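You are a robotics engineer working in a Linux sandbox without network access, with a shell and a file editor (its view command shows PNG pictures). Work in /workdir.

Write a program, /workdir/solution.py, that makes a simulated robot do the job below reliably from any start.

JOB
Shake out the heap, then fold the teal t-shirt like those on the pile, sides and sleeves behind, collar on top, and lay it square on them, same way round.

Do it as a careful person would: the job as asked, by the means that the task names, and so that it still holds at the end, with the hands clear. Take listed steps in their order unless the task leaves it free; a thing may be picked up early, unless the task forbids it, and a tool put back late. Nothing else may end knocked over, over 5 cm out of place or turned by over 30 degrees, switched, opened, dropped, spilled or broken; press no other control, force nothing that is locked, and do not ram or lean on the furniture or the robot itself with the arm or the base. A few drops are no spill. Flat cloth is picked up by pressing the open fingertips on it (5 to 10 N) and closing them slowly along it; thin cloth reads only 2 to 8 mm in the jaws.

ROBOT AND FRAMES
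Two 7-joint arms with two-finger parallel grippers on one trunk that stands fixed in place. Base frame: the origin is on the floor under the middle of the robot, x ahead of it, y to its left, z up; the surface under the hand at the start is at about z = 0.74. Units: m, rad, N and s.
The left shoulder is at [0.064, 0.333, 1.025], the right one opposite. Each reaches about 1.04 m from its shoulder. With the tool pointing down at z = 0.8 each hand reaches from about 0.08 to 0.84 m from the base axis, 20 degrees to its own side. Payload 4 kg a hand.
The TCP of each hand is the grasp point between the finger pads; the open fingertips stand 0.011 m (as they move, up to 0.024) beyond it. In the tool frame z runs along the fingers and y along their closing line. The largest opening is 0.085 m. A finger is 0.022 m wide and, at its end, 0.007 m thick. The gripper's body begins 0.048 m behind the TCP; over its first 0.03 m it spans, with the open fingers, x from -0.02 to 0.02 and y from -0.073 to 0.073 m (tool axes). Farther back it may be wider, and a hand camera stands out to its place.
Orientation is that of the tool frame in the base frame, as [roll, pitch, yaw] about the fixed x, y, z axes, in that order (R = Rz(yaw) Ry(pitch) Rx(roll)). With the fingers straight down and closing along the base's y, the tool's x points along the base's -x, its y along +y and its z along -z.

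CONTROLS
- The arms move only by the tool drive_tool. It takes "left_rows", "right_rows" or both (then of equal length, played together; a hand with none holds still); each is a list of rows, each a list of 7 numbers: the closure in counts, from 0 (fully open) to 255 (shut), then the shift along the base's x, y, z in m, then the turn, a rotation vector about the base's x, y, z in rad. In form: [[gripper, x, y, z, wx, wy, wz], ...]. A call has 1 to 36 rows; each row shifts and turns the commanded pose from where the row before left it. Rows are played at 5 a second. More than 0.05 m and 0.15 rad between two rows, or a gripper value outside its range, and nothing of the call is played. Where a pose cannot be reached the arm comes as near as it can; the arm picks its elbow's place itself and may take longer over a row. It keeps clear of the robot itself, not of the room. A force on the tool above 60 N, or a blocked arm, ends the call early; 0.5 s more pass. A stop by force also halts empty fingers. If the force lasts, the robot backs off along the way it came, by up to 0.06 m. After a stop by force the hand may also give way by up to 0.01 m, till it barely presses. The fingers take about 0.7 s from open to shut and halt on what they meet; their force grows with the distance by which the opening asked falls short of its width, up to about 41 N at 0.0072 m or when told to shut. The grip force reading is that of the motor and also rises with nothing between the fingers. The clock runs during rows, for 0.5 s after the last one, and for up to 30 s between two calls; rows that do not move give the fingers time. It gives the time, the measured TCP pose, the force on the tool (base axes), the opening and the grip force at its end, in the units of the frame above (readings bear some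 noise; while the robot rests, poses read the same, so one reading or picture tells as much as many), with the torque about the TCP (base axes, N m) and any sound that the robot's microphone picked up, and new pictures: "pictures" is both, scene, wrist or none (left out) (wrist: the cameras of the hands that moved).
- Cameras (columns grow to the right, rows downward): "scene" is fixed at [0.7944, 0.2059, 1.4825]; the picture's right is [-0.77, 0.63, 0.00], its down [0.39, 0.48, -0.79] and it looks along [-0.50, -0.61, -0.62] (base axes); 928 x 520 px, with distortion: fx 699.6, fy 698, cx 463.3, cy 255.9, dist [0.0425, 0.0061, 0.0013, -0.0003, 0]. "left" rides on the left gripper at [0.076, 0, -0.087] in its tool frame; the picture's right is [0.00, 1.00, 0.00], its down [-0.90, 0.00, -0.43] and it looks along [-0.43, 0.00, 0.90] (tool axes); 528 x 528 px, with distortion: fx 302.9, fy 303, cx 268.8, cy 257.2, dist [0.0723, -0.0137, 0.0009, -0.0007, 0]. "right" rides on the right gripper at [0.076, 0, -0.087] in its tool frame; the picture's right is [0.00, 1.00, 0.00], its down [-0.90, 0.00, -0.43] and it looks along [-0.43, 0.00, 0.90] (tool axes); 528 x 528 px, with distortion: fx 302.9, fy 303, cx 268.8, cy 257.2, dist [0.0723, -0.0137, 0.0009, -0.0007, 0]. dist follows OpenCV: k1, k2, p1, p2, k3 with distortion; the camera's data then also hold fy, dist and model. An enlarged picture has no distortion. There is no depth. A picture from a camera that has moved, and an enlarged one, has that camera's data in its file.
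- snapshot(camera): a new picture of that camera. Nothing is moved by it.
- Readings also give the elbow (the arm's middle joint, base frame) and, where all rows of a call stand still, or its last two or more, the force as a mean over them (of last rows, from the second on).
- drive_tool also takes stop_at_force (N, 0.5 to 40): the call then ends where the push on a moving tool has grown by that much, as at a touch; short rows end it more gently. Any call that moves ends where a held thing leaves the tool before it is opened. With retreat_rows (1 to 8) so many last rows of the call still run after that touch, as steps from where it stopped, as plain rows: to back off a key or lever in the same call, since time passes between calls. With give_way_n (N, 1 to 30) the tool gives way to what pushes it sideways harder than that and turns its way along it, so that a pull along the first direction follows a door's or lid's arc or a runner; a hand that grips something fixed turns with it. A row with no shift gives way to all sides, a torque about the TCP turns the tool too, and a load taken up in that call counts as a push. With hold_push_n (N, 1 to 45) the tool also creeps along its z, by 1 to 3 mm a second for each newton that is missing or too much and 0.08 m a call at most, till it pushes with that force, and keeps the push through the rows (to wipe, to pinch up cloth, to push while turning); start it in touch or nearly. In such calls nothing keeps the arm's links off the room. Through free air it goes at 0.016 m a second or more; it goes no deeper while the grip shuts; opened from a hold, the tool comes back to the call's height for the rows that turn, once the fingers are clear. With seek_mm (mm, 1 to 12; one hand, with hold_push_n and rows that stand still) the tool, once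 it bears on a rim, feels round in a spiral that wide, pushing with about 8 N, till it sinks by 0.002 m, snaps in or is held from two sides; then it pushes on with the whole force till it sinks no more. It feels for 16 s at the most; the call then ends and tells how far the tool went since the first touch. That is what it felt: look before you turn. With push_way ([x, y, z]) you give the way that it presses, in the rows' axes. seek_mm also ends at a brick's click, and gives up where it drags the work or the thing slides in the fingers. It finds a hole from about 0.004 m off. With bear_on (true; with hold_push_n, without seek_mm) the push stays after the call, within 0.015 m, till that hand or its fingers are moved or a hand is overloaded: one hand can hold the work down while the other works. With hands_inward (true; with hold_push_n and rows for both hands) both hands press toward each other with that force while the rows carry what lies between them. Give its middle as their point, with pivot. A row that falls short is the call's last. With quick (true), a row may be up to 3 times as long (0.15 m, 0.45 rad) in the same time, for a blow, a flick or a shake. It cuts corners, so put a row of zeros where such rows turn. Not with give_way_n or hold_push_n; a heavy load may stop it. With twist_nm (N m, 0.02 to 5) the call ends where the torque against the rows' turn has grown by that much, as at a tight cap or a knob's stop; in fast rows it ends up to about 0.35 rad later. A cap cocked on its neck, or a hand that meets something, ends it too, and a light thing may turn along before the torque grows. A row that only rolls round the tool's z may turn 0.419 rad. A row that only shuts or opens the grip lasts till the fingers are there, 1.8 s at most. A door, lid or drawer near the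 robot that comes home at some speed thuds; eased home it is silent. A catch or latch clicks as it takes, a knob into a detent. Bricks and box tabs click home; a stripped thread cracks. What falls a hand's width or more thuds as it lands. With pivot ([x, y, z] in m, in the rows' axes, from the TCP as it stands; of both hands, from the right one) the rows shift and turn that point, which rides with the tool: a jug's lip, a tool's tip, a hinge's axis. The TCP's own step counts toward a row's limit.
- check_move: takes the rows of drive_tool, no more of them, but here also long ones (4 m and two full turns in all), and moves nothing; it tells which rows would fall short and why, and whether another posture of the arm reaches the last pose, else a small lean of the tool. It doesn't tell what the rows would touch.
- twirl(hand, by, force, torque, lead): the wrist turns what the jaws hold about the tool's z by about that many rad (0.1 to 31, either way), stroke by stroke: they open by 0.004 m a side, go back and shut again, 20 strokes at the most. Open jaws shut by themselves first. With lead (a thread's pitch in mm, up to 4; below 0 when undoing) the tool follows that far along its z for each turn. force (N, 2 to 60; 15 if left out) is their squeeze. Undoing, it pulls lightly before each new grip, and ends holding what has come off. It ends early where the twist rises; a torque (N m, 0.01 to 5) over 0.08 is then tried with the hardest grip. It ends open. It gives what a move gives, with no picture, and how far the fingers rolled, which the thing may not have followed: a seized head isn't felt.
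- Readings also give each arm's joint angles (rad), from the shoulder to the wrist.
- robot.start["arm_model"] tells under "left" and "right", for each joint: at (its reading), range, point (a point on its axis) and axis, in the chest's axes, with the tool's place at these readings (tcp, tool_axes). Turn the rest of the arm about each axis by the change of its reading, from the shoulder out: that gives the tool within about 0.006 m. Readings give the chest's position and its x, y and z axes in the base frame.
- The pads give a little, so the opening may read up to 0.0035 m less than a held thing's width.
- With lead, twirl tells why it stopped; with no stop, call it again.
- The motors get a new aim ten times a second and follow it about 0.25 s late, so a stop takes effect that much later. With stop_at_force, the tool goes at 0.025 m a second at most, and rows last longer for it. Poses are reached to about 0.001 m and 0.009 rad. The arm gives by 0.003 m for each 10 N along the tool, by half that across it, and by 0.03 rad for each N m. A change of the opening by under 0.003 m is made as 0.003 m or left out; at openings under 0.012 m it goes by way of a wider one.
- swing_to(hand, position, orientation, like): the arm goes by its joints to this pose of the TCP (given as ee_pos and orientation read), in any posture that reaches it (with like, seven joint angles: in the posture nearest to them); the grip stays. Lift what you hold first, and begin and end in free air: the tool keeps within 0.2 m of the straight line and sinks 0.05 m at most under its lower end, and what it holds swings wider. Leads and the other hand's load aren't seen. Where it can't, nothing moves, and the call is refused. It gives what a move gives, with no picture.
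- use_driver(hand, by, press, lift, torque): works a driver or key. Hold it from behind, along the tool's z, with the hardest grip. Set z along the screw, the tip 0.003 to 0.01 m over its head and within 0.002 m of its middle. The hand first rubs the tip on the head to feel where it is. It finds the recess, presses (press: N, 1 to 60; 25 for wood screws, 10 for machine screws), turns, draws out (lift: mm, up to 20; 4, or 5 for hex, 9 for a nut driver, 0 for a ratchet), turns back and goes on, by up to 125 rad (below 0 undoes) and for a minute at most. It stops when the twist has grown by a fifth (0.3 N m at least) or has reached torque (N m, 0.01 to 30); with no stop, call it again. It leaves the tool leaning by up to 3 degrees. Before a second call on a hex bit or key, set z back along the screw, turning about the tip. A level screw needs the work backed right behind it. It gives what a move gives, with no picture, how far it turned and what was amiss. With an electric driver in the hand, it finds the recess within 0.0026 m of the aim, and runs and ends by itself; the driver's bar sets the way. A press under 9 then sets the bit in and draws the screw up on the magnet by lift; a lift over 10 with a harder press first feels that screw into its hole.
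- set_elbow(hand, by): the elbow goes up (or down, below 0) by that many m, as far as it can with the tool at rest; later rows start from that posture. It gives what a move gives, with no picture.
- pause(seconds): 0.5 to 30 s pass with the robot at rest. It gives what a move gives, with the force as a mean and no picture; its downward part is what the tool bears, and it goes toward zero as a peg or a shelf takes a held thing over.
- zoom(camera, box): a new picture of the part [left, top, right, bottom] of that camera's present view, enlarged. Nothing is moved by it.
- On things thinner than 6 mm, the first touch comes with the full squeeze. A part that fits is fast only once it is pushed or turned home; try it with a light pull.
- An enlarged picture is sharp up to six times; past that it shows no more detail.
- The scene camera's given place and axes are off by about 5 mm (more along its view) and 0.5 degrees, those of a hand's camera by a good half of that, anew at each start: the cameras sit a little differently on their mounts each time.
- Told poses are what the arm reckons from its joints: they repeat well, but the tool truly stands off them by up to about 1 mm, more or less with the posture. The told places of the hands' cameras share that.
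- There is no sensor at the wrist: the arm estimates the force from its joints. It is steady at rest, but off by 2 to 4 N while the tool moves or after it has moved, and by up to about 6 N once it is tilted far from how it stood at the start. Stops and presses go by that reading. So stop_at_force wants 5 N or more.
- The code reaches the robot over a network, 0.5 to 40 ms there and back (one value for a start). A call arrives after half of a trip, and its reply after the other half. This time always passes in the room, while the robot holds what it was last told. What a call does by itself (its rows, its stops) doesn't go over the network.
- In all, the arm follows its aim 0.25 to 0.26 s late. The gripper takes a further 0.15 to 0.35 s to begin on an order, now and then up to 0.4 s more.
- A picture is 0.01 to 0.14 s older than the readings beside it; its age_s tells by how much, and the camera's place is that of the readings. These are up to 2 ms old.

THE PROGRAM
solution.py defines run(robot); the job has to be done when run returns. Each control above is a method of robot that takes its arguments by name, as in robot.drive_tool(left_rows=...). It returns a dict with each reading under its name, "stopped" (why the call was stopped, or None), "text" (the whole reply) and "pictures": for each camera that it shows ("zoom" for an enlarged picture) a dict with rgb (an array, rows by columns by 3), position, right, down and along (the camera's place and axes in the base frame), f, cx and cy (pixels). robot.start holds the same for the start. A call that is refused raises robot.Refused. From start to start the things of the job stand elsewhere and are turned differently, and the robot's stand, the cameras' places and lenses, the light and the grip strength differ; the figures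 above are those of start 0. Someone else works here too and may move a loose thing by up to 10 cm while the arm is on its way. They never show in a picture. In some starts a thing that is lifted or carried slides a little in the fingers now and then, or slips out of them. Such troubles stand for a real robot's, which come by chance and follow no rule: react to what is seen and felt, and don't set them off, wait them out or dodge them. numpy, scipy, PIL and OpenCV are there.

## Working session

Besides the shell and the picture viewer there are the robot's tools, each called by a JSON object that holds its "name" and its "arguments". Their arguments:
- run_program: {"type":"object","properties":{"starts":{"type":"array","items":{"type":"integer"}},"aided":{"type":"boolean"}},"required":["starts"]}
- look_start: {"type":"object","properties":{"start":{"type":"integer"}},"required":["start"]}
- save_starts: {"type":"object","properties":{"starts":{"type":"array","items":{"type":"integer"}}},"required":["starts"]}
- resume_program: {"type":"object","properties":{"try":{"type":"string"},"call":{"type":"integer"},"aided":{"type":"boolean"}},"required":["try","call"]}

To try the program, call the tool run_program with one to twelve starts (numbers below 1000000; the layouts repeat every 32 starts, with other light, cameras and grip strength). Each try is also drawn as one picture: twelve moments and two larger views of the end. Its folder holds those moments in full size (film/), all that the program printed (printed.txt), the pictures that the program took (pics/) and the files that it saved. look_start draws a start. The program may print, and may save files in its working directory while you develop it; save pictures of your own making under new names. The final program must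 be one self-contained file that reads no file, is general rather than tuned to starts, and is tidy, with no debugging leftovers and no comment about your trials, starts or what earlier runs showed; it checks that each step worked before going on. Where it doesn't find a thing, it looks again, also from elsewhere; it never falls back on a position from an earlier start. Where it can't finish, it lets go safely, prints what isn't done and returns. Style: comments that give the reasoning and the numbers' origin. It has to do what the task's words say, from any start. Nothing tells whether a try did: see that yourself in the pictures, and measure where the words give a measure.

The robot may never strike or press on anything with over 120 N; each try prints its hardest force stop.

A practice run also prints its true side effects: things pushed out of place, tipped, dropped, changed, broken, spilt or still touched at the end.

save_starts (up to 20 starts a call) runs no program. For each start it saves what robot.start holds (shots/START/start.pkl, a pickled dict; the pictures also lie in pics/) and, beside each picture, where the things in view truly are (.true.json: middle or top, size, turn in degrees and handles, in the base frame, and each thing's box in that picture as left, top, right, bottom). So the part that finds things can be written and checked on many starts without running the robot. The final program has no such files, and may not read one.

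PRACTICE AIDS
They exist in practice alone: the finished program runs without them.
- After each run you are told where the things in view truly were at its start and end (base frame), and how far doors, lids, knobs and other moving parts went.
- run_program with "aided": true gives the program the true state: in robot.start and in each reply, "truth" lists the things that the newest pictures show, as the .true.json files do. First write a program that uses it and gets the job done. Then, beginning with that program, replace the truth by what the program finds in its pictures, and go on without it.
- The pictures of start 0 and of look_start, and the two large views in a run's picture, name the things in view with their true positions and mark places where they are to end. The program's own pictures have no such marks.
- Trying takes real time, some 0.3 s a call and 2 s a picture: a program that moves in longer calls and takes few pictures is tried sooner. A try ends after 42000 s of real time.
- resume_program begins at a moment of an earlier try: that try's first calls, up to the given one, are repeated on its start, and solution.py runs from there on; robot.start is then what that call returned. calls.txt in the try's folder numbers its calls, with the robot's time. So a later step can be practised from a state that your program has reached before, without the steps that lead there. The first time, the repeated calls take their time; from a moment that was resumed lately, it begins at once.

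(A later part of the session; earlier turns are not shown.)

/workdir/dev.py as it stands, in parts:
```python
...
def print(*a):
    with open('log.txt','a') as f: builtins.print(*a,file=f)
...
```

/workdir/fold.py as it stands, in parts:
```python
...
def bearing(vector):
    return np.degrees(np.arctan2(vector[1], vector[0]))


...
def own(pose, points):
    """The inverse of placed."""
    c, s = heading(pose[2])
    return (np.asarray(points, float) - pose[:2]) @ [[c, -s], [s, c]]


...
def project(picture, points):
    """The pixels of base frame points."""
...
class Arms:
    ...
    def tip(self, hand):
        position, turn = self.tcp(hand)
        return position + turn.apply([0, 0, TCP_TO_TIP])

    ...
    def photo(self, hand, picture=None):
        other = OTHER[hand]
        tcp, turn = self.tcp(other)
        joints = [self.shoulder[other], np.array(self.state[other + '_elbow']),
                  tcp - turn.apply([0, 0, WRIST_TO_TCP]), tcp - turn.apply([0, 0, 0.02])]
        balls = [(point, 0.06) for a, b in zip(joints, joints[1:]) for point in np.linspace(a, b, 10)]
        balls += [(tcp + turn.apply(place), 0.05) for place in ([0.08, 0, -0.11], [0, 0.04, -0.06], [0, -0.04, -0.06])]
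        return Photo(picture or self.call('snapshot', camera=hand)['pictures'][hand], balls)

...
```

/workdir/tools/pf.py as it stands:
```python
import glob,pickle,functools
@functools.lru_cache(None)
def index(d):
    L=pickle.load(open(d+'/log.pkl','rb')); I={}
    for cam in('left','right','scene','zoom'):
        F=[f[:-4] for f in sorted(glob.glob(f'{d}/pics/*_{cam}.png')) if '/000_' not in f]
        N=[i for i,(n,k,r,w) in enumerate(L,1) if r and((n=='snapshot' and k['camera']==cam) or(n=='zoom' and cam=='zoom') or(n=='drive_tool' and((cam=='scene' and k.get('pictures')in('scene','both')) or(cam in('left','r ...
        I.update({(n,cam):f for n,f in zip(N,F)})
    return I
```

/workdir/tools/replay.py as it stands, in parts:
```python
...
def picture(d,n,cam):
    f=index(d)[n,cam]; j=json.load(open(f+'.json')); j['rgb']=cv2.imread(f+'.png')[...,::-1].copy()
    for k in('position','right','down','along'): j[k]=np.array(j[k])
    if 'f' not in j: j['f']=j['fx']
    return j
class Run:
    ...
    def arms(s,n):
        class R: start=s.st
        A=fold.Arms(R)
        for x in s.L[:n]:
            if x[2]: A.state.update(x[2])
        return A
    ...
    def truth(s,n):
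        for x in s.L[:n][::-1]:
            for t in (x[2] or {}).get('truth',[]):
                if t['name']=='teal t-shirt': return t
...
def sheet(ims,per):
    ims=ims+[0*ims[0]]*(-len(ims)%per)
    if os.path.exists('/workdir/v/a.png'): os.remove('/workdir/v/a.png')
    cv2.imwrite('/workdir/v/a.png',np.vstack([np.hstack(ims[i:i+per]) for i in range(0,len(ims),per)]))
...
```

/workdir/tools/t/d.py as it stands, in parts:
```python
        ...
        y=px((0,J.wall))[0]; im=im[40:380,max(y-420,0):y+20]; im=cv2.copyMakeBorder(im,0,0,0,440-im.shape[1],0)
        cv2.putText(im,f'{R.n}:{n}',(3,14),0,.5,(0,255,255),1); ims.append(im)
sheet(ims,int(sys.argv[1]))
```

View /workdir/v/a.png

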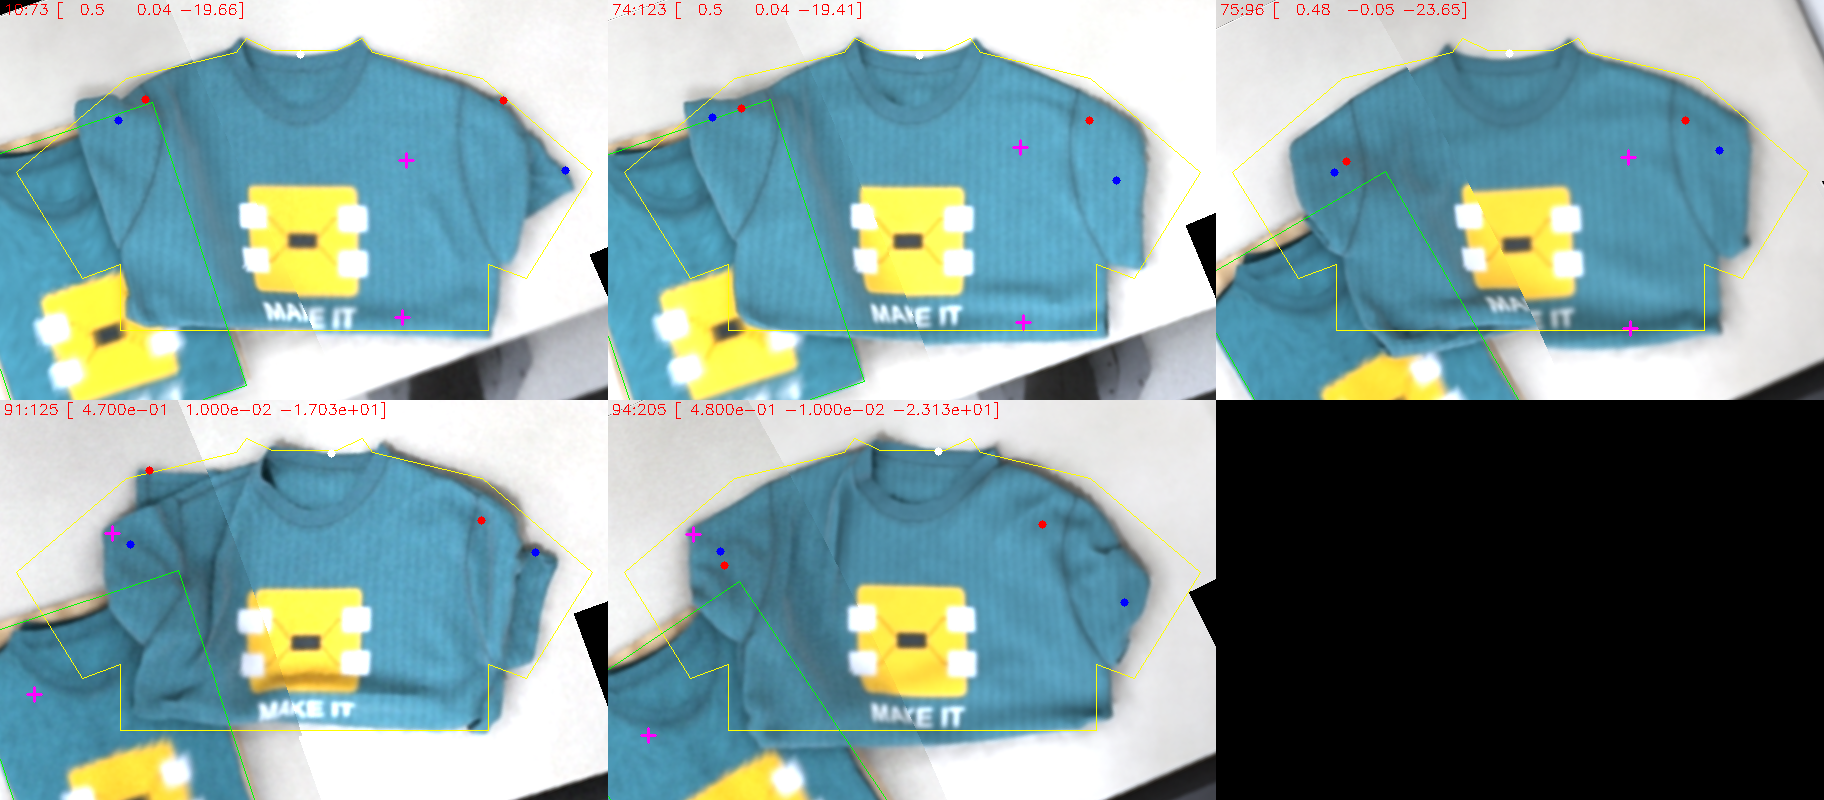

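```bash
cd /workdir; cat > /tmp/c.py <<'E'
import sys; sys.path.insert(0,'/workdir/tools')
from replay import *
from fold import *
np.set_printoptions(precision=3,suppress=True,linewidth=200)
for a in sys.argv[1:]:
    R=Run(a); print('==',a)
    for i,x in enumerate(R.L,1):
        if 'fold_across' in x[3] and x[2] and any(k in x[3] for k in('shut','carry','release')):
            A=R.arms(i); l,r=A.tip('left'),A.tip('right'); m=(l+r)/2; ang=bearing(l-r)-90
            T=R.truth(i); P=np.array(T['own_corners']+[T['neck']])
            o=own(np.r_[m[:2],ang],P[:,:2]); 
            print(i,x[3][:14],'span %.3f ang %.0f z %.3f %.3f w %.1f %.1f'%(np.linalg.norm((l-r)[:2]),ang,l[2],r[2],A.state['left_width']*1e3,A.state['right_width']*1e3),' '.join('%s(%.3f %.3f %.3f)'%(n,*q,z) for n,q,z in zip(('H0','H1','S0','S1','N'),o,P[:,2]-m[2])))
E
python /tmp/c.py 013_start10 014_start74 014_start75 014_start91 014_start94; python /tmp/h.py 3 s 013_start10:56 014_start74:106 014_start75:79 014_start91:108 014_start94:187 014_start75:60
```

```text
== 013_start10
62 shut<pinch<pin span 0.416 ang -76 z 0.745 0.745 w 4.8 3.5 H0(-0.285 0.203 0.045) H1(-0.261 -0.148 -0.074) S0(0.208 -0.271 0.023) S1(0.198 0.360 0.004) N(0.334 0.010 -0.003)
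63 move<carry<fol span 0.416 ang -66 z 1.117 1.123 w 4.5 3.5 H0(-0.042 0.200 -0.301) H1(-0.026 -0.239 -0.295) S0(0.016 -0.259 -0.235) S1(0.009 0.253 -0.224) N(0.016 0.009 -0.341)
64 move<carry<fol span 0.416 ang -20 z 1.166 1.166 w 4.0 3.5 H0(-0.029 0.202 -0.303) H1(-0.041 -0.225 -0.296) S0(-0.002 -0.256 -0.239) S1(0.011 0.239 -0.221) N(0.002 0.013 -0.342)
65 move<carry<fol span 0.417 ang -20 z 1.105 1.106 w 4.0 3.5 H0(-0.020 0.199 -0.304) H1(-0.023 -0.233 -0.297) S0(-0.006 -0.259 -0.239) S1(0.010 0.241 -0.221) N(0.019 0.013 -0.342)
66 move<carry<fol span 0.417 ang -20 z 0.934 0.933 w 4.0 3.5 H0(0.154 0.200 -0.192) H1(0.148 -0.242 -0.183) S0(0.070 -0.291 -0.192) S1(0.098 0.241 -0.192) N(0.202 0.006 -0.191)
67 move<carry<fol span 0.416 ang -20 z 0.803 0.761 w 4.5 3.5 H0(0.271 0.206 -0.036) H1(0.272 -0.241 -0.030) S0(0.185 -0.320 -0.040) S1(0.245 0.240 0.007) N(0.329 0.013 -0.040)
68 still<open<rel span 0.416 ang -20 z 0.803 0.761 w 35.2 35.5 H0(0.271 0.207 -0.036) H1(0.273 -0.241 -0.030) S0(0.187 -0.319 -0.040) S1(0.245 0.241 0.007) N(0.329 0.014 -0.040)
69 move<release<f span 0.416 ang -20 z 0.905 0.860 w 35.5 35.5 H0(0.271 0.207 -0.137) H1(0.272 -0.241 -0.131) S0(0.185 -0.319 -0.141) S1(0.244 0.241 -0.094) N(0.328 0.014 -0.141)
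== 014_start74
112 still<shut<pin span 0.434 ang -85 z 0.748 0.744 w 3.6 4.8 H0(-0.221 0.160 -0.004) H1(-0.228 -0.231 0.049) S0(0.196 -0.349 -0.001) S1(0.209 0.357 0.002) N(0.330 0.000 -0.004)
113 move<carry<fol span 0.430 ang -68 z 1.116 1.123 w 3.6 4.4 H0(-0.048 0.207 -0.305) H1(-0.053 -0.231 -0.275) S0(-0.022 -0.254 -0.227) S1(-0.024 0.258 -0.259) N(-0.000 -0.012 -0.351)
114 move<carry<fol span 0.434 ang -20 z 1.164 1.165 w 3.2 4.4 H0(-0.023 0.210 -0.307) H1(-0.020 -0.226 -0.283) S0(0.013 -0.257 -0.237) S1(-0.009 0.244 -0.260) N(0.036 -0.009 -0.350)
115 move<carry<fol span 0.434 ang -20 z 1.105 1.105 w 3.2 4.4 H0(-0.027 0.214 -0.307) H1(-0.016 -0.235 -0.283) S0(-0.012 -0.262 -0.234) S1(-0.006 0.243 -0.261) N(-0.002 -0.011 -0.351)
116 move<carry<fol span 0.434 ang -20 z 0.933 0.932 w 3.2 4.4 H0(0.150 0.223 -0.187) H1(0.127 -0.217 -0.190) S0(0.057 -0.255 -0.191) S1(0.095 0.229 -0.191) N(0.200 -0.015 -0.190)
117 move<carry<fol span 0.435 ang -20 z 0.804 0.760 w 3.2 4.4 H0(0.259 0.224 -0.032) H1(0.248 -0.212 -0.040) S0(0.173 -0.246 -0.041) S1(0.246 0.259 0.006) N(0.327 0.001 -0.040)
118 still<release< span 0.434 ang -20 z 0.804 0.761 w 35.3 35.7 H0(0.258 0.224 -0.032) H1(0.247 -0.212 -0.040) S0(0.173 -0.246 -0.041) S1(0.246 0.259 0.006) N(0.327 0.001 -0.040)
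119 move<release<f span 0.434 ang -20 z 0.904 0.860 w 35.3 35.7 H0(0.257 0.223 -0.132) H1(0.248 -0.212 -0.140) S0(0.173 -0.247 -0.141) S1(0.246 0.258 -0.094) N(0.327 0.001 -0.140)
== 014_start75
85 still<shut<pin span 0.414 ang -79 z 0.746 0.744 w 5.3 4.4 H0(-0.125 0.141 -0.003) H1(-0.121 -0.191 -0.002) S0(0.186 -0.303 0.022) S1(0.219 0.358 -0.000) N(0.273 0.015 -0.003)
86 move<carry<fol span 0.412 ang -67 z 1.117 1.124 w 4.8 4.4 H0(-0.016 0.228 -0.277) H1(-0.035 -0.215 -0.285) S0(-0.027 -0.248 -0.230) S1(-0.016 0.253 -0.238) N(0.013 0.020 -0.342)
87 move<carry<fol span 0.414 ang -20 z 1.166 1.166 w 4.8 4.4 H0(0.013 0.200 -0.274) H1(-0.033 -0.201 -0.290) S0(-0.018 -0.246 -0.235) S1(0.010 0.234 -0.240) N(-0.005 0.020 -0.346)
88 move<carry<fol span 0.412 ang -20 z 1.105 1.107 w 4.8 4.4 H0(0.011 0.193 -0.273) H1(-0.035 -0.204 -0.288) S0(-0.022 -0.243 -0.234) S1(0.007 0.234 -0.241) N(0.003 0.018 -0.347)
89 move<carry<fol span 0.415 ang -20 z 0.909 0.909 w 4.8 3.9 H0(0.132 0.229 -0.162) H1(0.146 -0.196 -0.168) S0(0.111 -0.236 -0.168) S1(0.119 0.234 -0.168) N(0.245 0.009 -0.167)
90 move<carry<fol span 0.413 ang -20 z 0.804 0.760 w 4.8 3.9 H0(0.211 0.235 -0.026) H1(0.236 -0.191 -0.041) S0(0.195 -0.232 -0.041) S1(0.199 0.251 -0.041) N(0.333 0.022 -0.040)
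91 still<release< span 0.412 ang -20 z 0.804 0.760 w 34.7 35.2 H0(0.211 0.235 -0.027) H1(0.235 -0.192 -0.041) S0(0.195 -0.232 -0.041) S1(0.199 0.250 -0.041) N(0.333 0.021 -0.040)
92 move<release<f span 0.415 ang -20 z 0.904 0.860 w 34.7 35.2 H0(0.211 0.235 -0.127) H1(0.235 -0.192 -0.141) S0(0.195 -0.232 -0.141) S1(0.199 0.251 -0.141) N(0.333 0.022 -0.140)
== 014_start91
114 still<shut<pin span 0.404 ang -69 z 0.744 0.746 w 6.0 3.2 H0(-0.046 0.093 -0.004) H1(-0.100 -0.136 0.011) S0(0.178 -0.312 0.018) S1(0.162 0.335 -0.004) N(0.314 -0.006 -0.003)
115 move<carry<fol span 0.404 ang -65 z 1.120 1.124 w 4.8 3.2 H0(-0.009 0.212 -0.309) H1(-0.076 -0.198 -0.294) S0(0.021 -0.255 -0.212) S1(-0.030 0.229 -0.236) N(-0.001 -0.013 -0.339)
116 move<carry<fol span 0.405 ang -20 z 1.166 1.165 w 4.8 2.8 H0(-0.000 0.209 -0.314) H1(-0.072 -0.186 -0.298) S0(0.029 -0.244 -0.213) S1(-0.001 0.231 -0.238) N(-0.011 -0.013 -0.340)
117 move<carry<fol span 0.405 ang -20 z 1.106 1.105 w 4.8 2.8 H0(-0.001 0.210 -0.314) H1(-0.075 -0.183 -0.296) S0(0.024 -0.249 -0.213) S1(-0.001 0.231 -0.238) N(-0.003 -0.014 -0.340)
118 move<carry<fol span 0.403 ang -20 z 0.910 0.910 w 4.8 2.8 H0(0.205 0.208 -0.158) H1(0.153 -0.196 -0.168) S0(0.113 -0.257 -0.169) S1(0.120 0.228 -0.169) N(0.229 -0.013 -0.168)
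119 move<carry<fol span 0.405 ang -20 z 0.804 0.760 w 4.8 2.8 H0(0.289 0.218 -0.031) H1(0.250 -0.201 -0.038) S0(0.211 -0.270 -0.035) S1(0.195 0.236 -0.041) N(0.322 -0.009 -0.040)
120 still<release< span 0.405 ang -20 z 0.804 0.760 w 34.9 34.9 H0(0.288 0.218 -0.030) H1(0.249 -0.202 -0.038) S0(0.212 -0.269 -0.035) S1(0.194 0.237 -0.041) N(0.322 -0.009 -0.040)
121 move<release<f span 0.404 ang -20 z 0.904 0.860 w 34.9 34.9 H0(0.290 0.217 -0.130) H1(0.248 -0.201 -0.138) S0(0.211 -0.270 -0.135) S1(0.196 0.236 -0.141) N(0.322 -0.009 -0.140)
== 014_start94
194 still<shut<pin span 0.427 ang -77 z 0.747 0.744 w 4.5 4.5 H0(-0.225 0.169 -0.004) H1(-0.296 -0.223 0.044) S0(0.094 -0.298 0.011) S1(0.156 0.270 -0.005) N(0.286 -0.029 -0.004)
195 move<carry<fol span 0.423 ang -67 z 1.116 1.124 w 3.5 4.0 H0(-0.029 0.225 -0.291) H1(-0.073 -0.158 -0.300) S0(-0.008 -0.279 -0.164) S1(-0.008 0.248 -0.264) N(0.021 -0.051 -0.345)
196 move<carry<fol span 0.427 ang -20 z 1.167 1.165 w 3.2 4.0 H0(-0.034 0.226 -0.282) H1(-0.015 -0.153 -0.312) S0(0.015 -0.286 -0.174) S1(-0.002 0.232 -0.264) N(0.049 -0.045 -0.345)
197 move<carry<fol span 0.427 ang -20 z 1.105 1.106 w 3.2 4.0 H0(-0.044 0.224 -0.283) H1(-0.035 -0.153 -0.309) S0(-0.006 -0.284 -0.175) S1(-0.010 0.234 -0.267) N(0.021 -0.048 -0.348)
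198 move<carry<fol span 0.427 ang -20 z 0.909 0.909 w 3.2 4.0 H0(0.124 0.221 -0.167) H1(0.147 -0.167 -0.165) S0(0.045 -0.255 -0.168) S1(0.150 0.225 -0.168) N(0.249 -0.046 -0.167)
199 move<carry<fol span 0.426 ang -20 z 0.805 0.760 w 3.2 4.0 H0(0.206 0.235 -0.040) H1(0.237 -0.162 -0.038) S0(0.134 -0.260 -0.042) S1(0.223 0.240 -0.042) N(0.333 -0.037 -0.041)
200 still<release< span 0.426 ang -20 z 0.805 0.760 w 35.2 34.7 H0(0.205 0.236 -0.040) H1(0.236 -0.163 -0.038) S0(0.133 -0.260 -0.042) S1(0.222 0.240 -0.042) N(0.333 -0.038 -0.041)
201 move<release<f span 0.426 ang -20 z 0.904 0.860 w 35.2 34.7 H0(0.206 0.235 -0.139) H1(0.236 -0.164 -0.137) S0(0.133 -0.261 -0.141) S1(0.224 0.239 -0.141) N(0.333 -0.039 -0.140)
```

View /workdir/v/a.png

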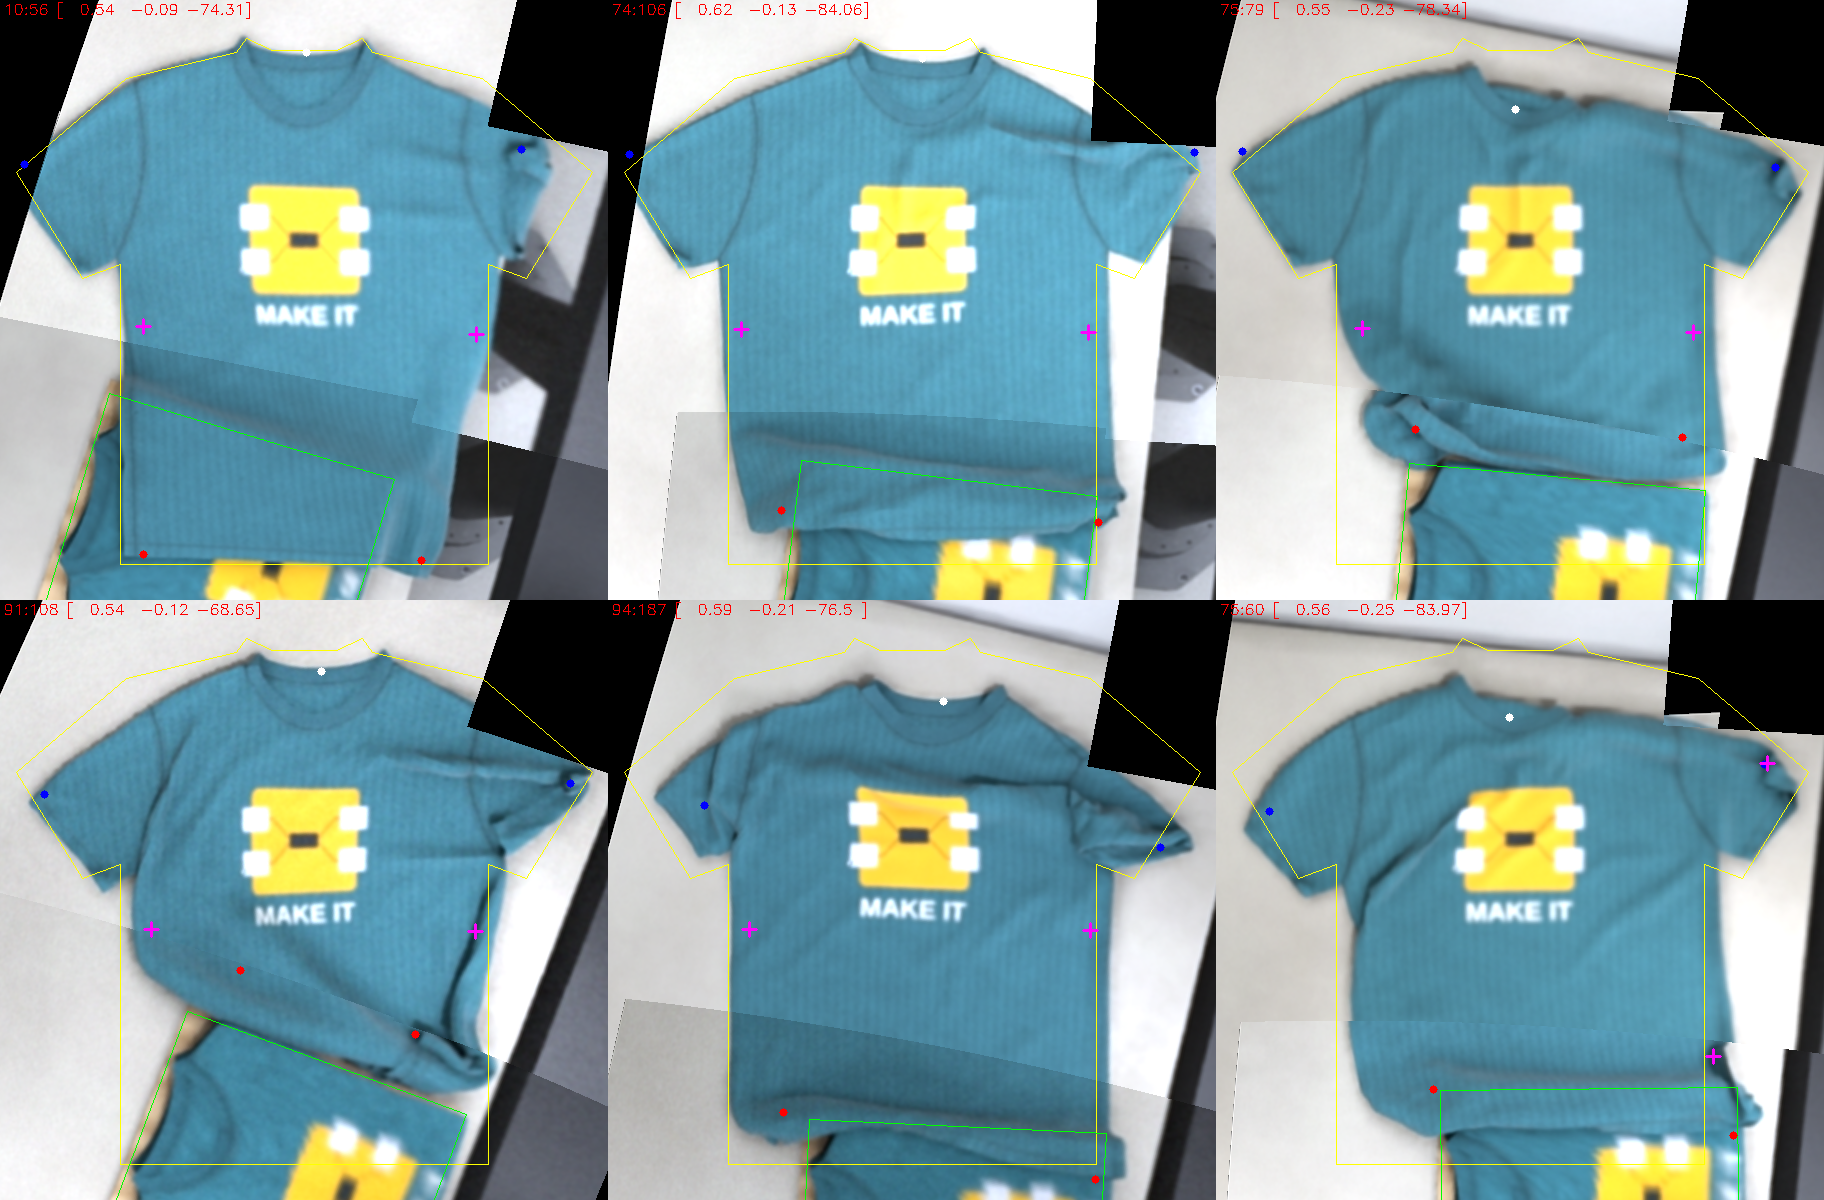

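```bash
cd /workdir; cat > /tmp/f.py <<'E'
import sys; sys.path.insert(0,'/workdir/tools')
from replay import *
from fold import *
np.set_printoptions(precision=3,suppress=True,linewidth=200)
film=[]
for a in sys.argv[1:]:
    R=Run(a); print('==',a); ns=[]
    for i,x in enumerate(R.L,1):
        if 'lay_flat' in x[3] and x[2] and ('shake<lay' in x[3] or 'still<release' in x[3] or 'still<open' in x[3]):
            A=R.arms(i); l,r=A.tip('left'),A.tip('right')
            T=R.truth(i); P=np.array(T['own_corners']+[T['neck']])-l
            print(i,x[3][:14],'span %.3f w %.1f %.1f'%(np.linalg.norm((l-r)[:2]),A.state['left_width']*1e3,A.state['right_width']*1e3),' '.join('%s(%.3f %.3f %.3f)'%(n,*q) for n,q in zip(('H0','H1','S0','S1','N'),P)))
            if 'shake<lay' in x[3]: ns.append(i)
    film.append(a+':'+','.join(map(str,ns)))
print(' '.join(film))
E
python /tmp/f.py 013_start10 013_start11 013_start18 013_start29 014_start74 014_start75 014_start82 014_start91 014_start94; cat tools/film.py
```

```text
== 013_start10
47 move<shake<lay span 0.509 w 4.5 4.8 H0(0.011 0.115 -0.357) H1(-0.005 0.015 -0.044) S0(0.012 -0.524 0.010) S1(0.012 -0.296 -0.665) N(0.009 -0.538 -0.374)
51 still<open<rel span 0.508 w 35.2 34.7 H0(0.322 0.090 0.007) H1(-0.014 0.003 -0.087) S0(0.004 -0.526 -0.018) S1(0.598 -0.340 -0.034) N(0.296 -0.569 -0.041)
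== 013_start11
80 move<shake<lay span 0.481 w 3.6 3.6 H0(-0.006 0.014 -0.030) H1(-0.003 0.017 -0.390) S0(-0.026 -0.266 -0.665) S1(0.011 -0.492 0.017) N(0.006 -0.505 -0.372)
84 still<open<rel span 0.480 w 35.2 34.8 H0(-0.014 0.024 -0.012) H1(0.367 0.018 -0.054) S0(0.600 -0.334 -0.061) S1(-0.008 -0.502 -0.034) N(0.288 -0.552 -0.060)
== 013_start18
47 move<shake<lay span 0.503 w 4.0 4.8 H0(-0.006 0.034 -0.412) H1(-0.003 -0.001 -0.007) S0(0.009 -0.507 0.016) S1(-0.012 -0.309 -0.675) N(-0.012 -0.526 -0.371)
51 still<open<rel span 0.502 w 35.2 34.8 H0(0.360 -0.003 -0.037) H1(-0.015 0.007 -0.015) S0(0.006 -0.518 -0.052) S1(0.614 -0.333 -0.063) N(0.310 -0.551 -0.063)
== 013_start29
60 move<shake<lay span 0.516 w 2.9 3.8 H0(0.006 0.026 -0.443) H1(-0.002 0.016 -0.017) S0(0.008 -0.527 0.014) S1(-0.021 -0.334 -0.679) N(-0.006 -0.552 -0.369)
64 still<open<rel span 0.515 w 34.9 35.2 H0(0.421 0.020 -0.009) H1(0.032 0.021 -0.047) S0(0.005 -0.502 -0.156) S1(0.611 -0.382 -0.049) N(0.286 -0.584 -0.048)
== 014_start74
61 move<shake<lay span 0.455 w 4.0 2.7 H0(0.074 -0.049 -0.394) H1(0.012 0.007 -0.014) S0(-0.000 -0.461 -0.014) S1(-0.042 -0.261 -0.690) N(-0.028 -0.491 -0.386)
65 still<release< span 0.455 w 35.3 34.9 H0(0.379 0.092 -0.017) H1(0.035 0.035 -0.048) S0(-0.030 -0.471 -0.040) S1(0.620 -0.323 -0.063) N(0.302 -0.534 -0.062)
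79 move<shake<lay span 0.448 w 2.7 4.0 H0(0.005 0.055 -0.432) H1(0.009 0.017 0.013) S0(-0.020 -0.439 -0.025) S1(0.022 -0.385 -0.635) N(-0.041 -0.500 -0.289)
83 still<release< span 0.451 w 34.9 34.9 H0(0.411 0.035 -0.037) H1(0.017 0.021 -0.019) S0(-0.050 -0.454 -0.057) S1(0.642 -0.368 -0.058) N(0.301 -0.547 -0.062)
97 move<shake<lay span 0.432 w 2.1 3.2 H0(-0.004 0.063 -0.442) H1(0.008 0.003 -0.010) S0(-0.008 -0.421 -0.030) S1(0.038 -0.381 -0.631) N(-0.034 -0.513 -0.281)
101 still<release< span 0.432 w 34.9 35.3 H0(0.426 0.045 -0.063) H1(0.031 0.019 -0.019) S0(-0.041 -0.453 -0.057) S1(0.661 -0.378 -0.058) N(0.310 -0.535 -0.063)
== 014_start75
51 move<shake<lay span 0.432 w 2.3 3.9 H0(-0.029 -0.029 -0.444) H1(-0.006 0.000 -0.015) S0(0.019 -0.442 -0.010) S1(-0.032 -0.311 -0.708) N(0.028 -0.496 -0.390)
55 still<release< span 0.431 w 35.2 34.7 H0(0.361 -0.003 -0.051) H1(-0.010 0.003 0.007) S0(-0.008 -0.451 -0.039) S1(0.602 -0.327 -0.064) N(0.316 -0.475 -0.063)
70 move<shake<lay span 0.337 w 2.3 3.9 H0(0.002 0.043 -0.489) H1(-0.033 -0.004 -0.135) S0(-0.007 -0.336 0.005) S1(0.017 -0.317 -0.619) N(-0.029 -0.386 -0.281)
74 still<release< span 0.337 w 35.7 34.7 H0(0.354 0.046 -0.063) H1(0.025 -0.011 -0.061) S0(-0.021 -0.366 -0.036) S1(0.635 -0.250 -0.060) N(0.312 -0.371 -0.062)
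== 014_start82
51 move<shake<lay span 0.453 w 6.4 4.5 H0(0.081 -0.016 -0.325) H1(0.018 0.013 -0.015) S0(0.001 -0.455 -0.001) S1(-0.011 -0.194 -0.664) N(-0.015 -0.460 -0.387)
55 still<release< span 0.455 w 35.5 35.2 H0(0.292 -0.067 -0.045) H1(0.010 0.035 -0.006) S0(-0.043 -0.472 -0.051) S1(0.630 -0.257 -0.059) N(0.328 -0.497 -0.061)
95 move<shake<lay span 0.456 w 3.5 4.8 H0(-0.092 -0.098 -0.390) H1(0.034 -0.020 -0.030) S0(0.008 -0.459 0.006) S1(-0.006 -0.212 -0.671) N(-0.004 -0.449 -0.382)
99 still<release< span 0.455 w 35.5 34.9 H0(0.283 -0.087 -0.063) H1(-0.032 -0.121 -0.062) S0(-0.022 -0.468 -0.041) S1(0.628 -0.263 -0.061) N(0.316 -0.487 -0.062)
139 move<shake<lay span 0.456 w 6.1 3.2 H0(-0.087 -0.094 -0.375) H1(0.025 -0.001 0.008) S0(0.016 -0.459 0.008) S1(-0.003 -0.209 -0.658) N(-0.005 -0.446 -0.364)
143 still<release< span 0.456 w 35.2 35.2 H0(0.258 -0.086 -0.063) H1(-0.069 -0.116 -0.062) S0(-0.007 -0.457 -0.039) S1(0.604 -0.257 -0.062) N(0.289 -0.480 -0.062)
== 014_start91
82 move<shake<lay span 0.440 w 3.6 3.6 H0(0.003 -0.001 -0.002) H1(-0.044 -0.048 -0.403) S0(-0.008 -0.244 -0.682) S1(0.009 -0.443 -0.002) N(0.023 -0.474 -0.388)
86 still<release< span 0.438 w 35.6 34.9 H0(0.004 0.005 -0.013) H1(0.339 -0.024 -0.063) S0(0.639 -0.327 -0.055) S1(-0.003 -0.453 -0.046) N(0.323 -0.528 -0.062)
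99 move<shake<lay span 0.363 w 4.1 2.8 H0(-0.024 -0.047 -0.453) H1(0.059 -0.003 -0.073) S0(-0.008 -0.361 -0.012) S1(-0.015 -0.116 -0.672) N(-0.034 -0.371 -0.394)
103 still<release< span 0.362 w 34.9 34.9 H0(0.277 -0.012 -0.062) H1(0.044 -0.018 -0.031) S0(-0.021 -0.380 -0.031) S1(0.585 -0.128 -0.062) N(0.319 -0.397 -0.061)
== 014_start94
61 move<shake<lay span 0.440 w 2.9 3.2 H0(0.000 -0.439 -0.001) H1(-0.002 0.000 -0.019) S0(-0.049 -0.015 -0.537) S1(0.025 -0.433 -0.577) N(-0.001 -0.177 -0.667)
65 still<release< span 0.440 w 34.7 35.2 H0(0.021 -0.435 -0.056) H1(0.009 -0.000 -0.005) S0(0.427 0.023 -0.062) S1(0.521 -0.458 -0.049) N(0.610 -0.185 -0.061)
133 move<shake<lay span 0.439 w 3.2 3.5 H0(-0.039 0.024 -0.452) H1(-0.008 0.002 -0.011) S0(0.020 -0.423 -0.021) S1(-0.055 -0.325 -0.694) N(0.006 -0.519 -0.374)
137 still<release< span 0.440 w 35.2 35.5 H0(0.391 0.026 -0.062) H1(0.000 0.007 0.009) S0(0.008 -0.412 -0.038) S1(0.576 -0.324 -0.063) N(0.315 -0.520 -0.062)
013_start10:47 013_start11:80 013_start18:47 013_start29:60 014_start74:61,79,97 014_start75:51,70 014_start82:51,95,139 014_start91:82,99 014_start94:61,133
# usage: film.py height width run:calls ...   calls like 12,15s,16l,17r (default camera: what exists, scene first)
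import sys,cv2,numpy as np,os,pickle,glob
from pf import index
H=int(sys.argv[1]); W=int(sys.argv[2]); ims=[]
for a in sys.argv[3:]:
    run,calls=a.split(':'); d='/workdir/runs/'+run
    for c in calls.split(','):
        cam={'s':'scene','l':'left','r':'right'}.get(c[-1]); n=int(c.rstrip('slr'))
        f=[index(d)[n,x]+'.png' for x in ([cam] if cam else('scene','left','right','zoom')) if (n,x) in index(d)]
        if not f: continue
        im=cv2.imread(f[0]); im=cv2.resize(im,(int(im.shape[1]*H/im.shape[0]),H),interpolation=cv2.INTER_AREA)
        cv2.putText(im,run.split('start')[-1]+':'+c,(3,14),0,0.5,(0,0,255),1); ims.append(im)
rows=[[]]
for im in ims:
    if sum(i.shape[1] for i in rows[-1])+im.shape[1]>W and rows[-1]: rows.append([])
    rows[-1].append(im)
rows=[np.hstack(r) for r in rows]; w=max(r.shape[1] for r in rows)
if os.path.exists('/workdir/v/a.png'): os.remove('/workdir/v/a.png')
cv2.imwrite('/workdir/v/a.png',np.vstack([np.pad(r,((0,0),(0,w-r.shape[1]),(0,0))) for r in rows]))
```

```bash
cd /workdir; cat > /tmp/g.py <<'E'
import sys; sys.path.insert(0,'/workdir/tools')
from replay import *
from fold import *
ims=[]
for a in sys.argv[2:]:
    name,calls=a.split(':'); R=Run(name)
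    for n in map(int,calls.split(',')):
        p=picture(R.d,n,'scene'); im=p['rgb'][...,::-1].copy(); im=cv2.resize(im,None,fx=.62,fy=.62,interpolation=cv2.INTER_AREA)
        cv2.putText(im,f'{R.n}:{n}',(3,14),0,.5,(0,0,255),1); ims.append(im)
sheet(ims,int(sys.argv[1]))
E
python /tmp/g.py 3 014_start82:51,53,54,95,97,98 014_start75:51,53,54 014_start74:97,99,100
```

```text
(no output)
```

View /workdir/v/a.png

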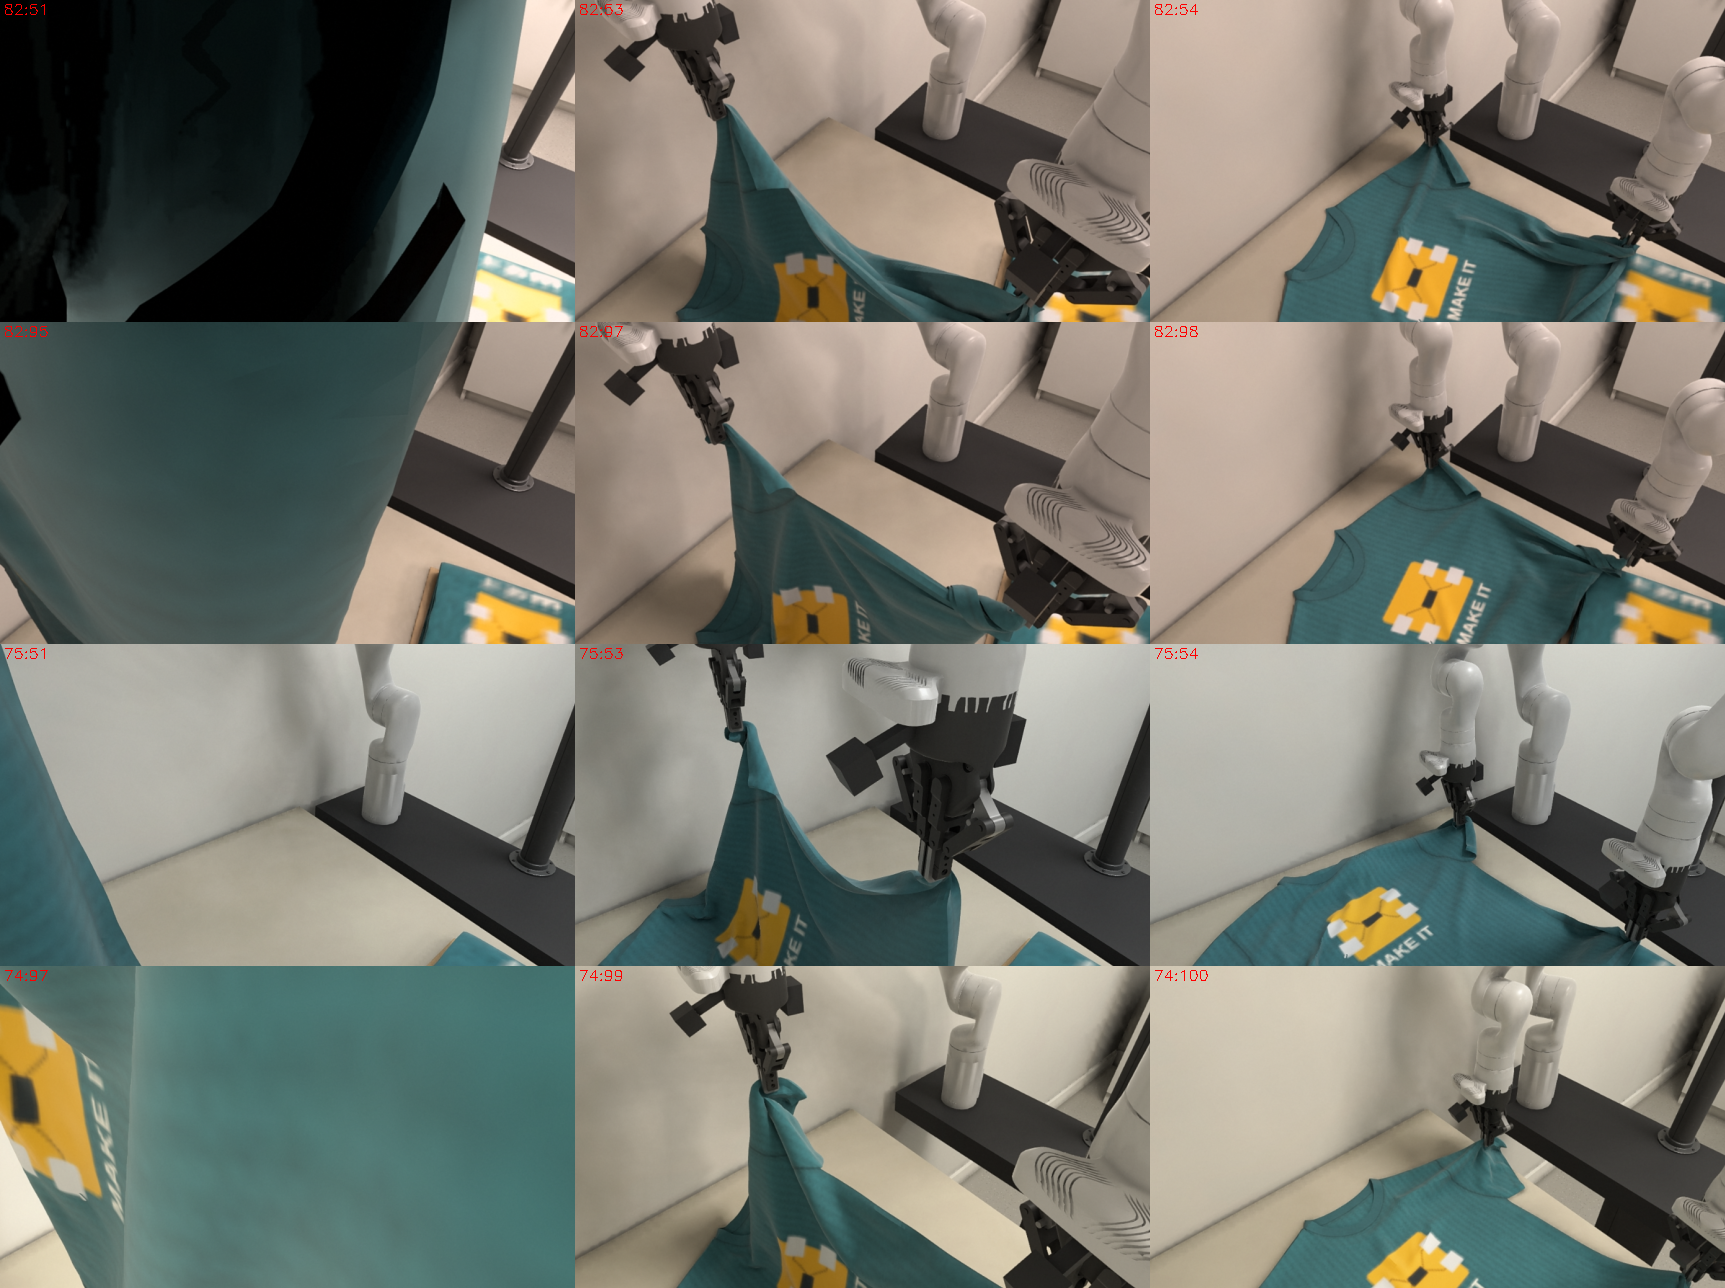

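```bash
cd /workdir; cat > /tmp/i.py <<'E'
import sys; sys.path.insert(0,'/workdir/tools')
from replay import *
from fold import *
ims=[]
for name in sys.argv[2:]:
    R=Run(name)
    lays=[i for i,x in enumerate(R.L,1) if 'shake<lay<lay_flat<shake_out' in x[3] and x[2]]
    for l in lays:
        n=max(i for i,x in enumerate(R.L[:l],1) if x[0]=='snapshot' and ('photo<take_sleeve' in x[3] or 'sleeve' in x[3]))
        c=[i for i,x in enumerate(R.L[:l],1) if 'carry<lay' in x[3]][-1]
        p=picture(R.d,n,'right'); im=p['rgb'][...,::-1][:430].copy(); im=np.clip(im*1.3,0,255).astype(np.uint8)
        T=R.truth(n)
        for q,cc in zip(T['own_corners'],[(0,0,255)]*2+[(255,0,0)]*2):
            u,v=project(p,np.array([q])); cv2.circle(im,(int(u[0]),int(v[0])),4,cc,-1)
        im=cv2.resize(im,None,fx=.85,fy=.85,interpolation=cv2.INTER_AREA)
        cv2.putText(im,f'{R.n}:{n}',(3,14),0,.5,(0,0,255),1); ims.append(im)
sheet(ims,int(sys.argv[1]))
E
python /tmp/i.py 4 013_start10 013_start11 013_start18 013_start29 014_start74 014_start75 014_start82 014_start91 014_start94
```

```text
(no output)
```

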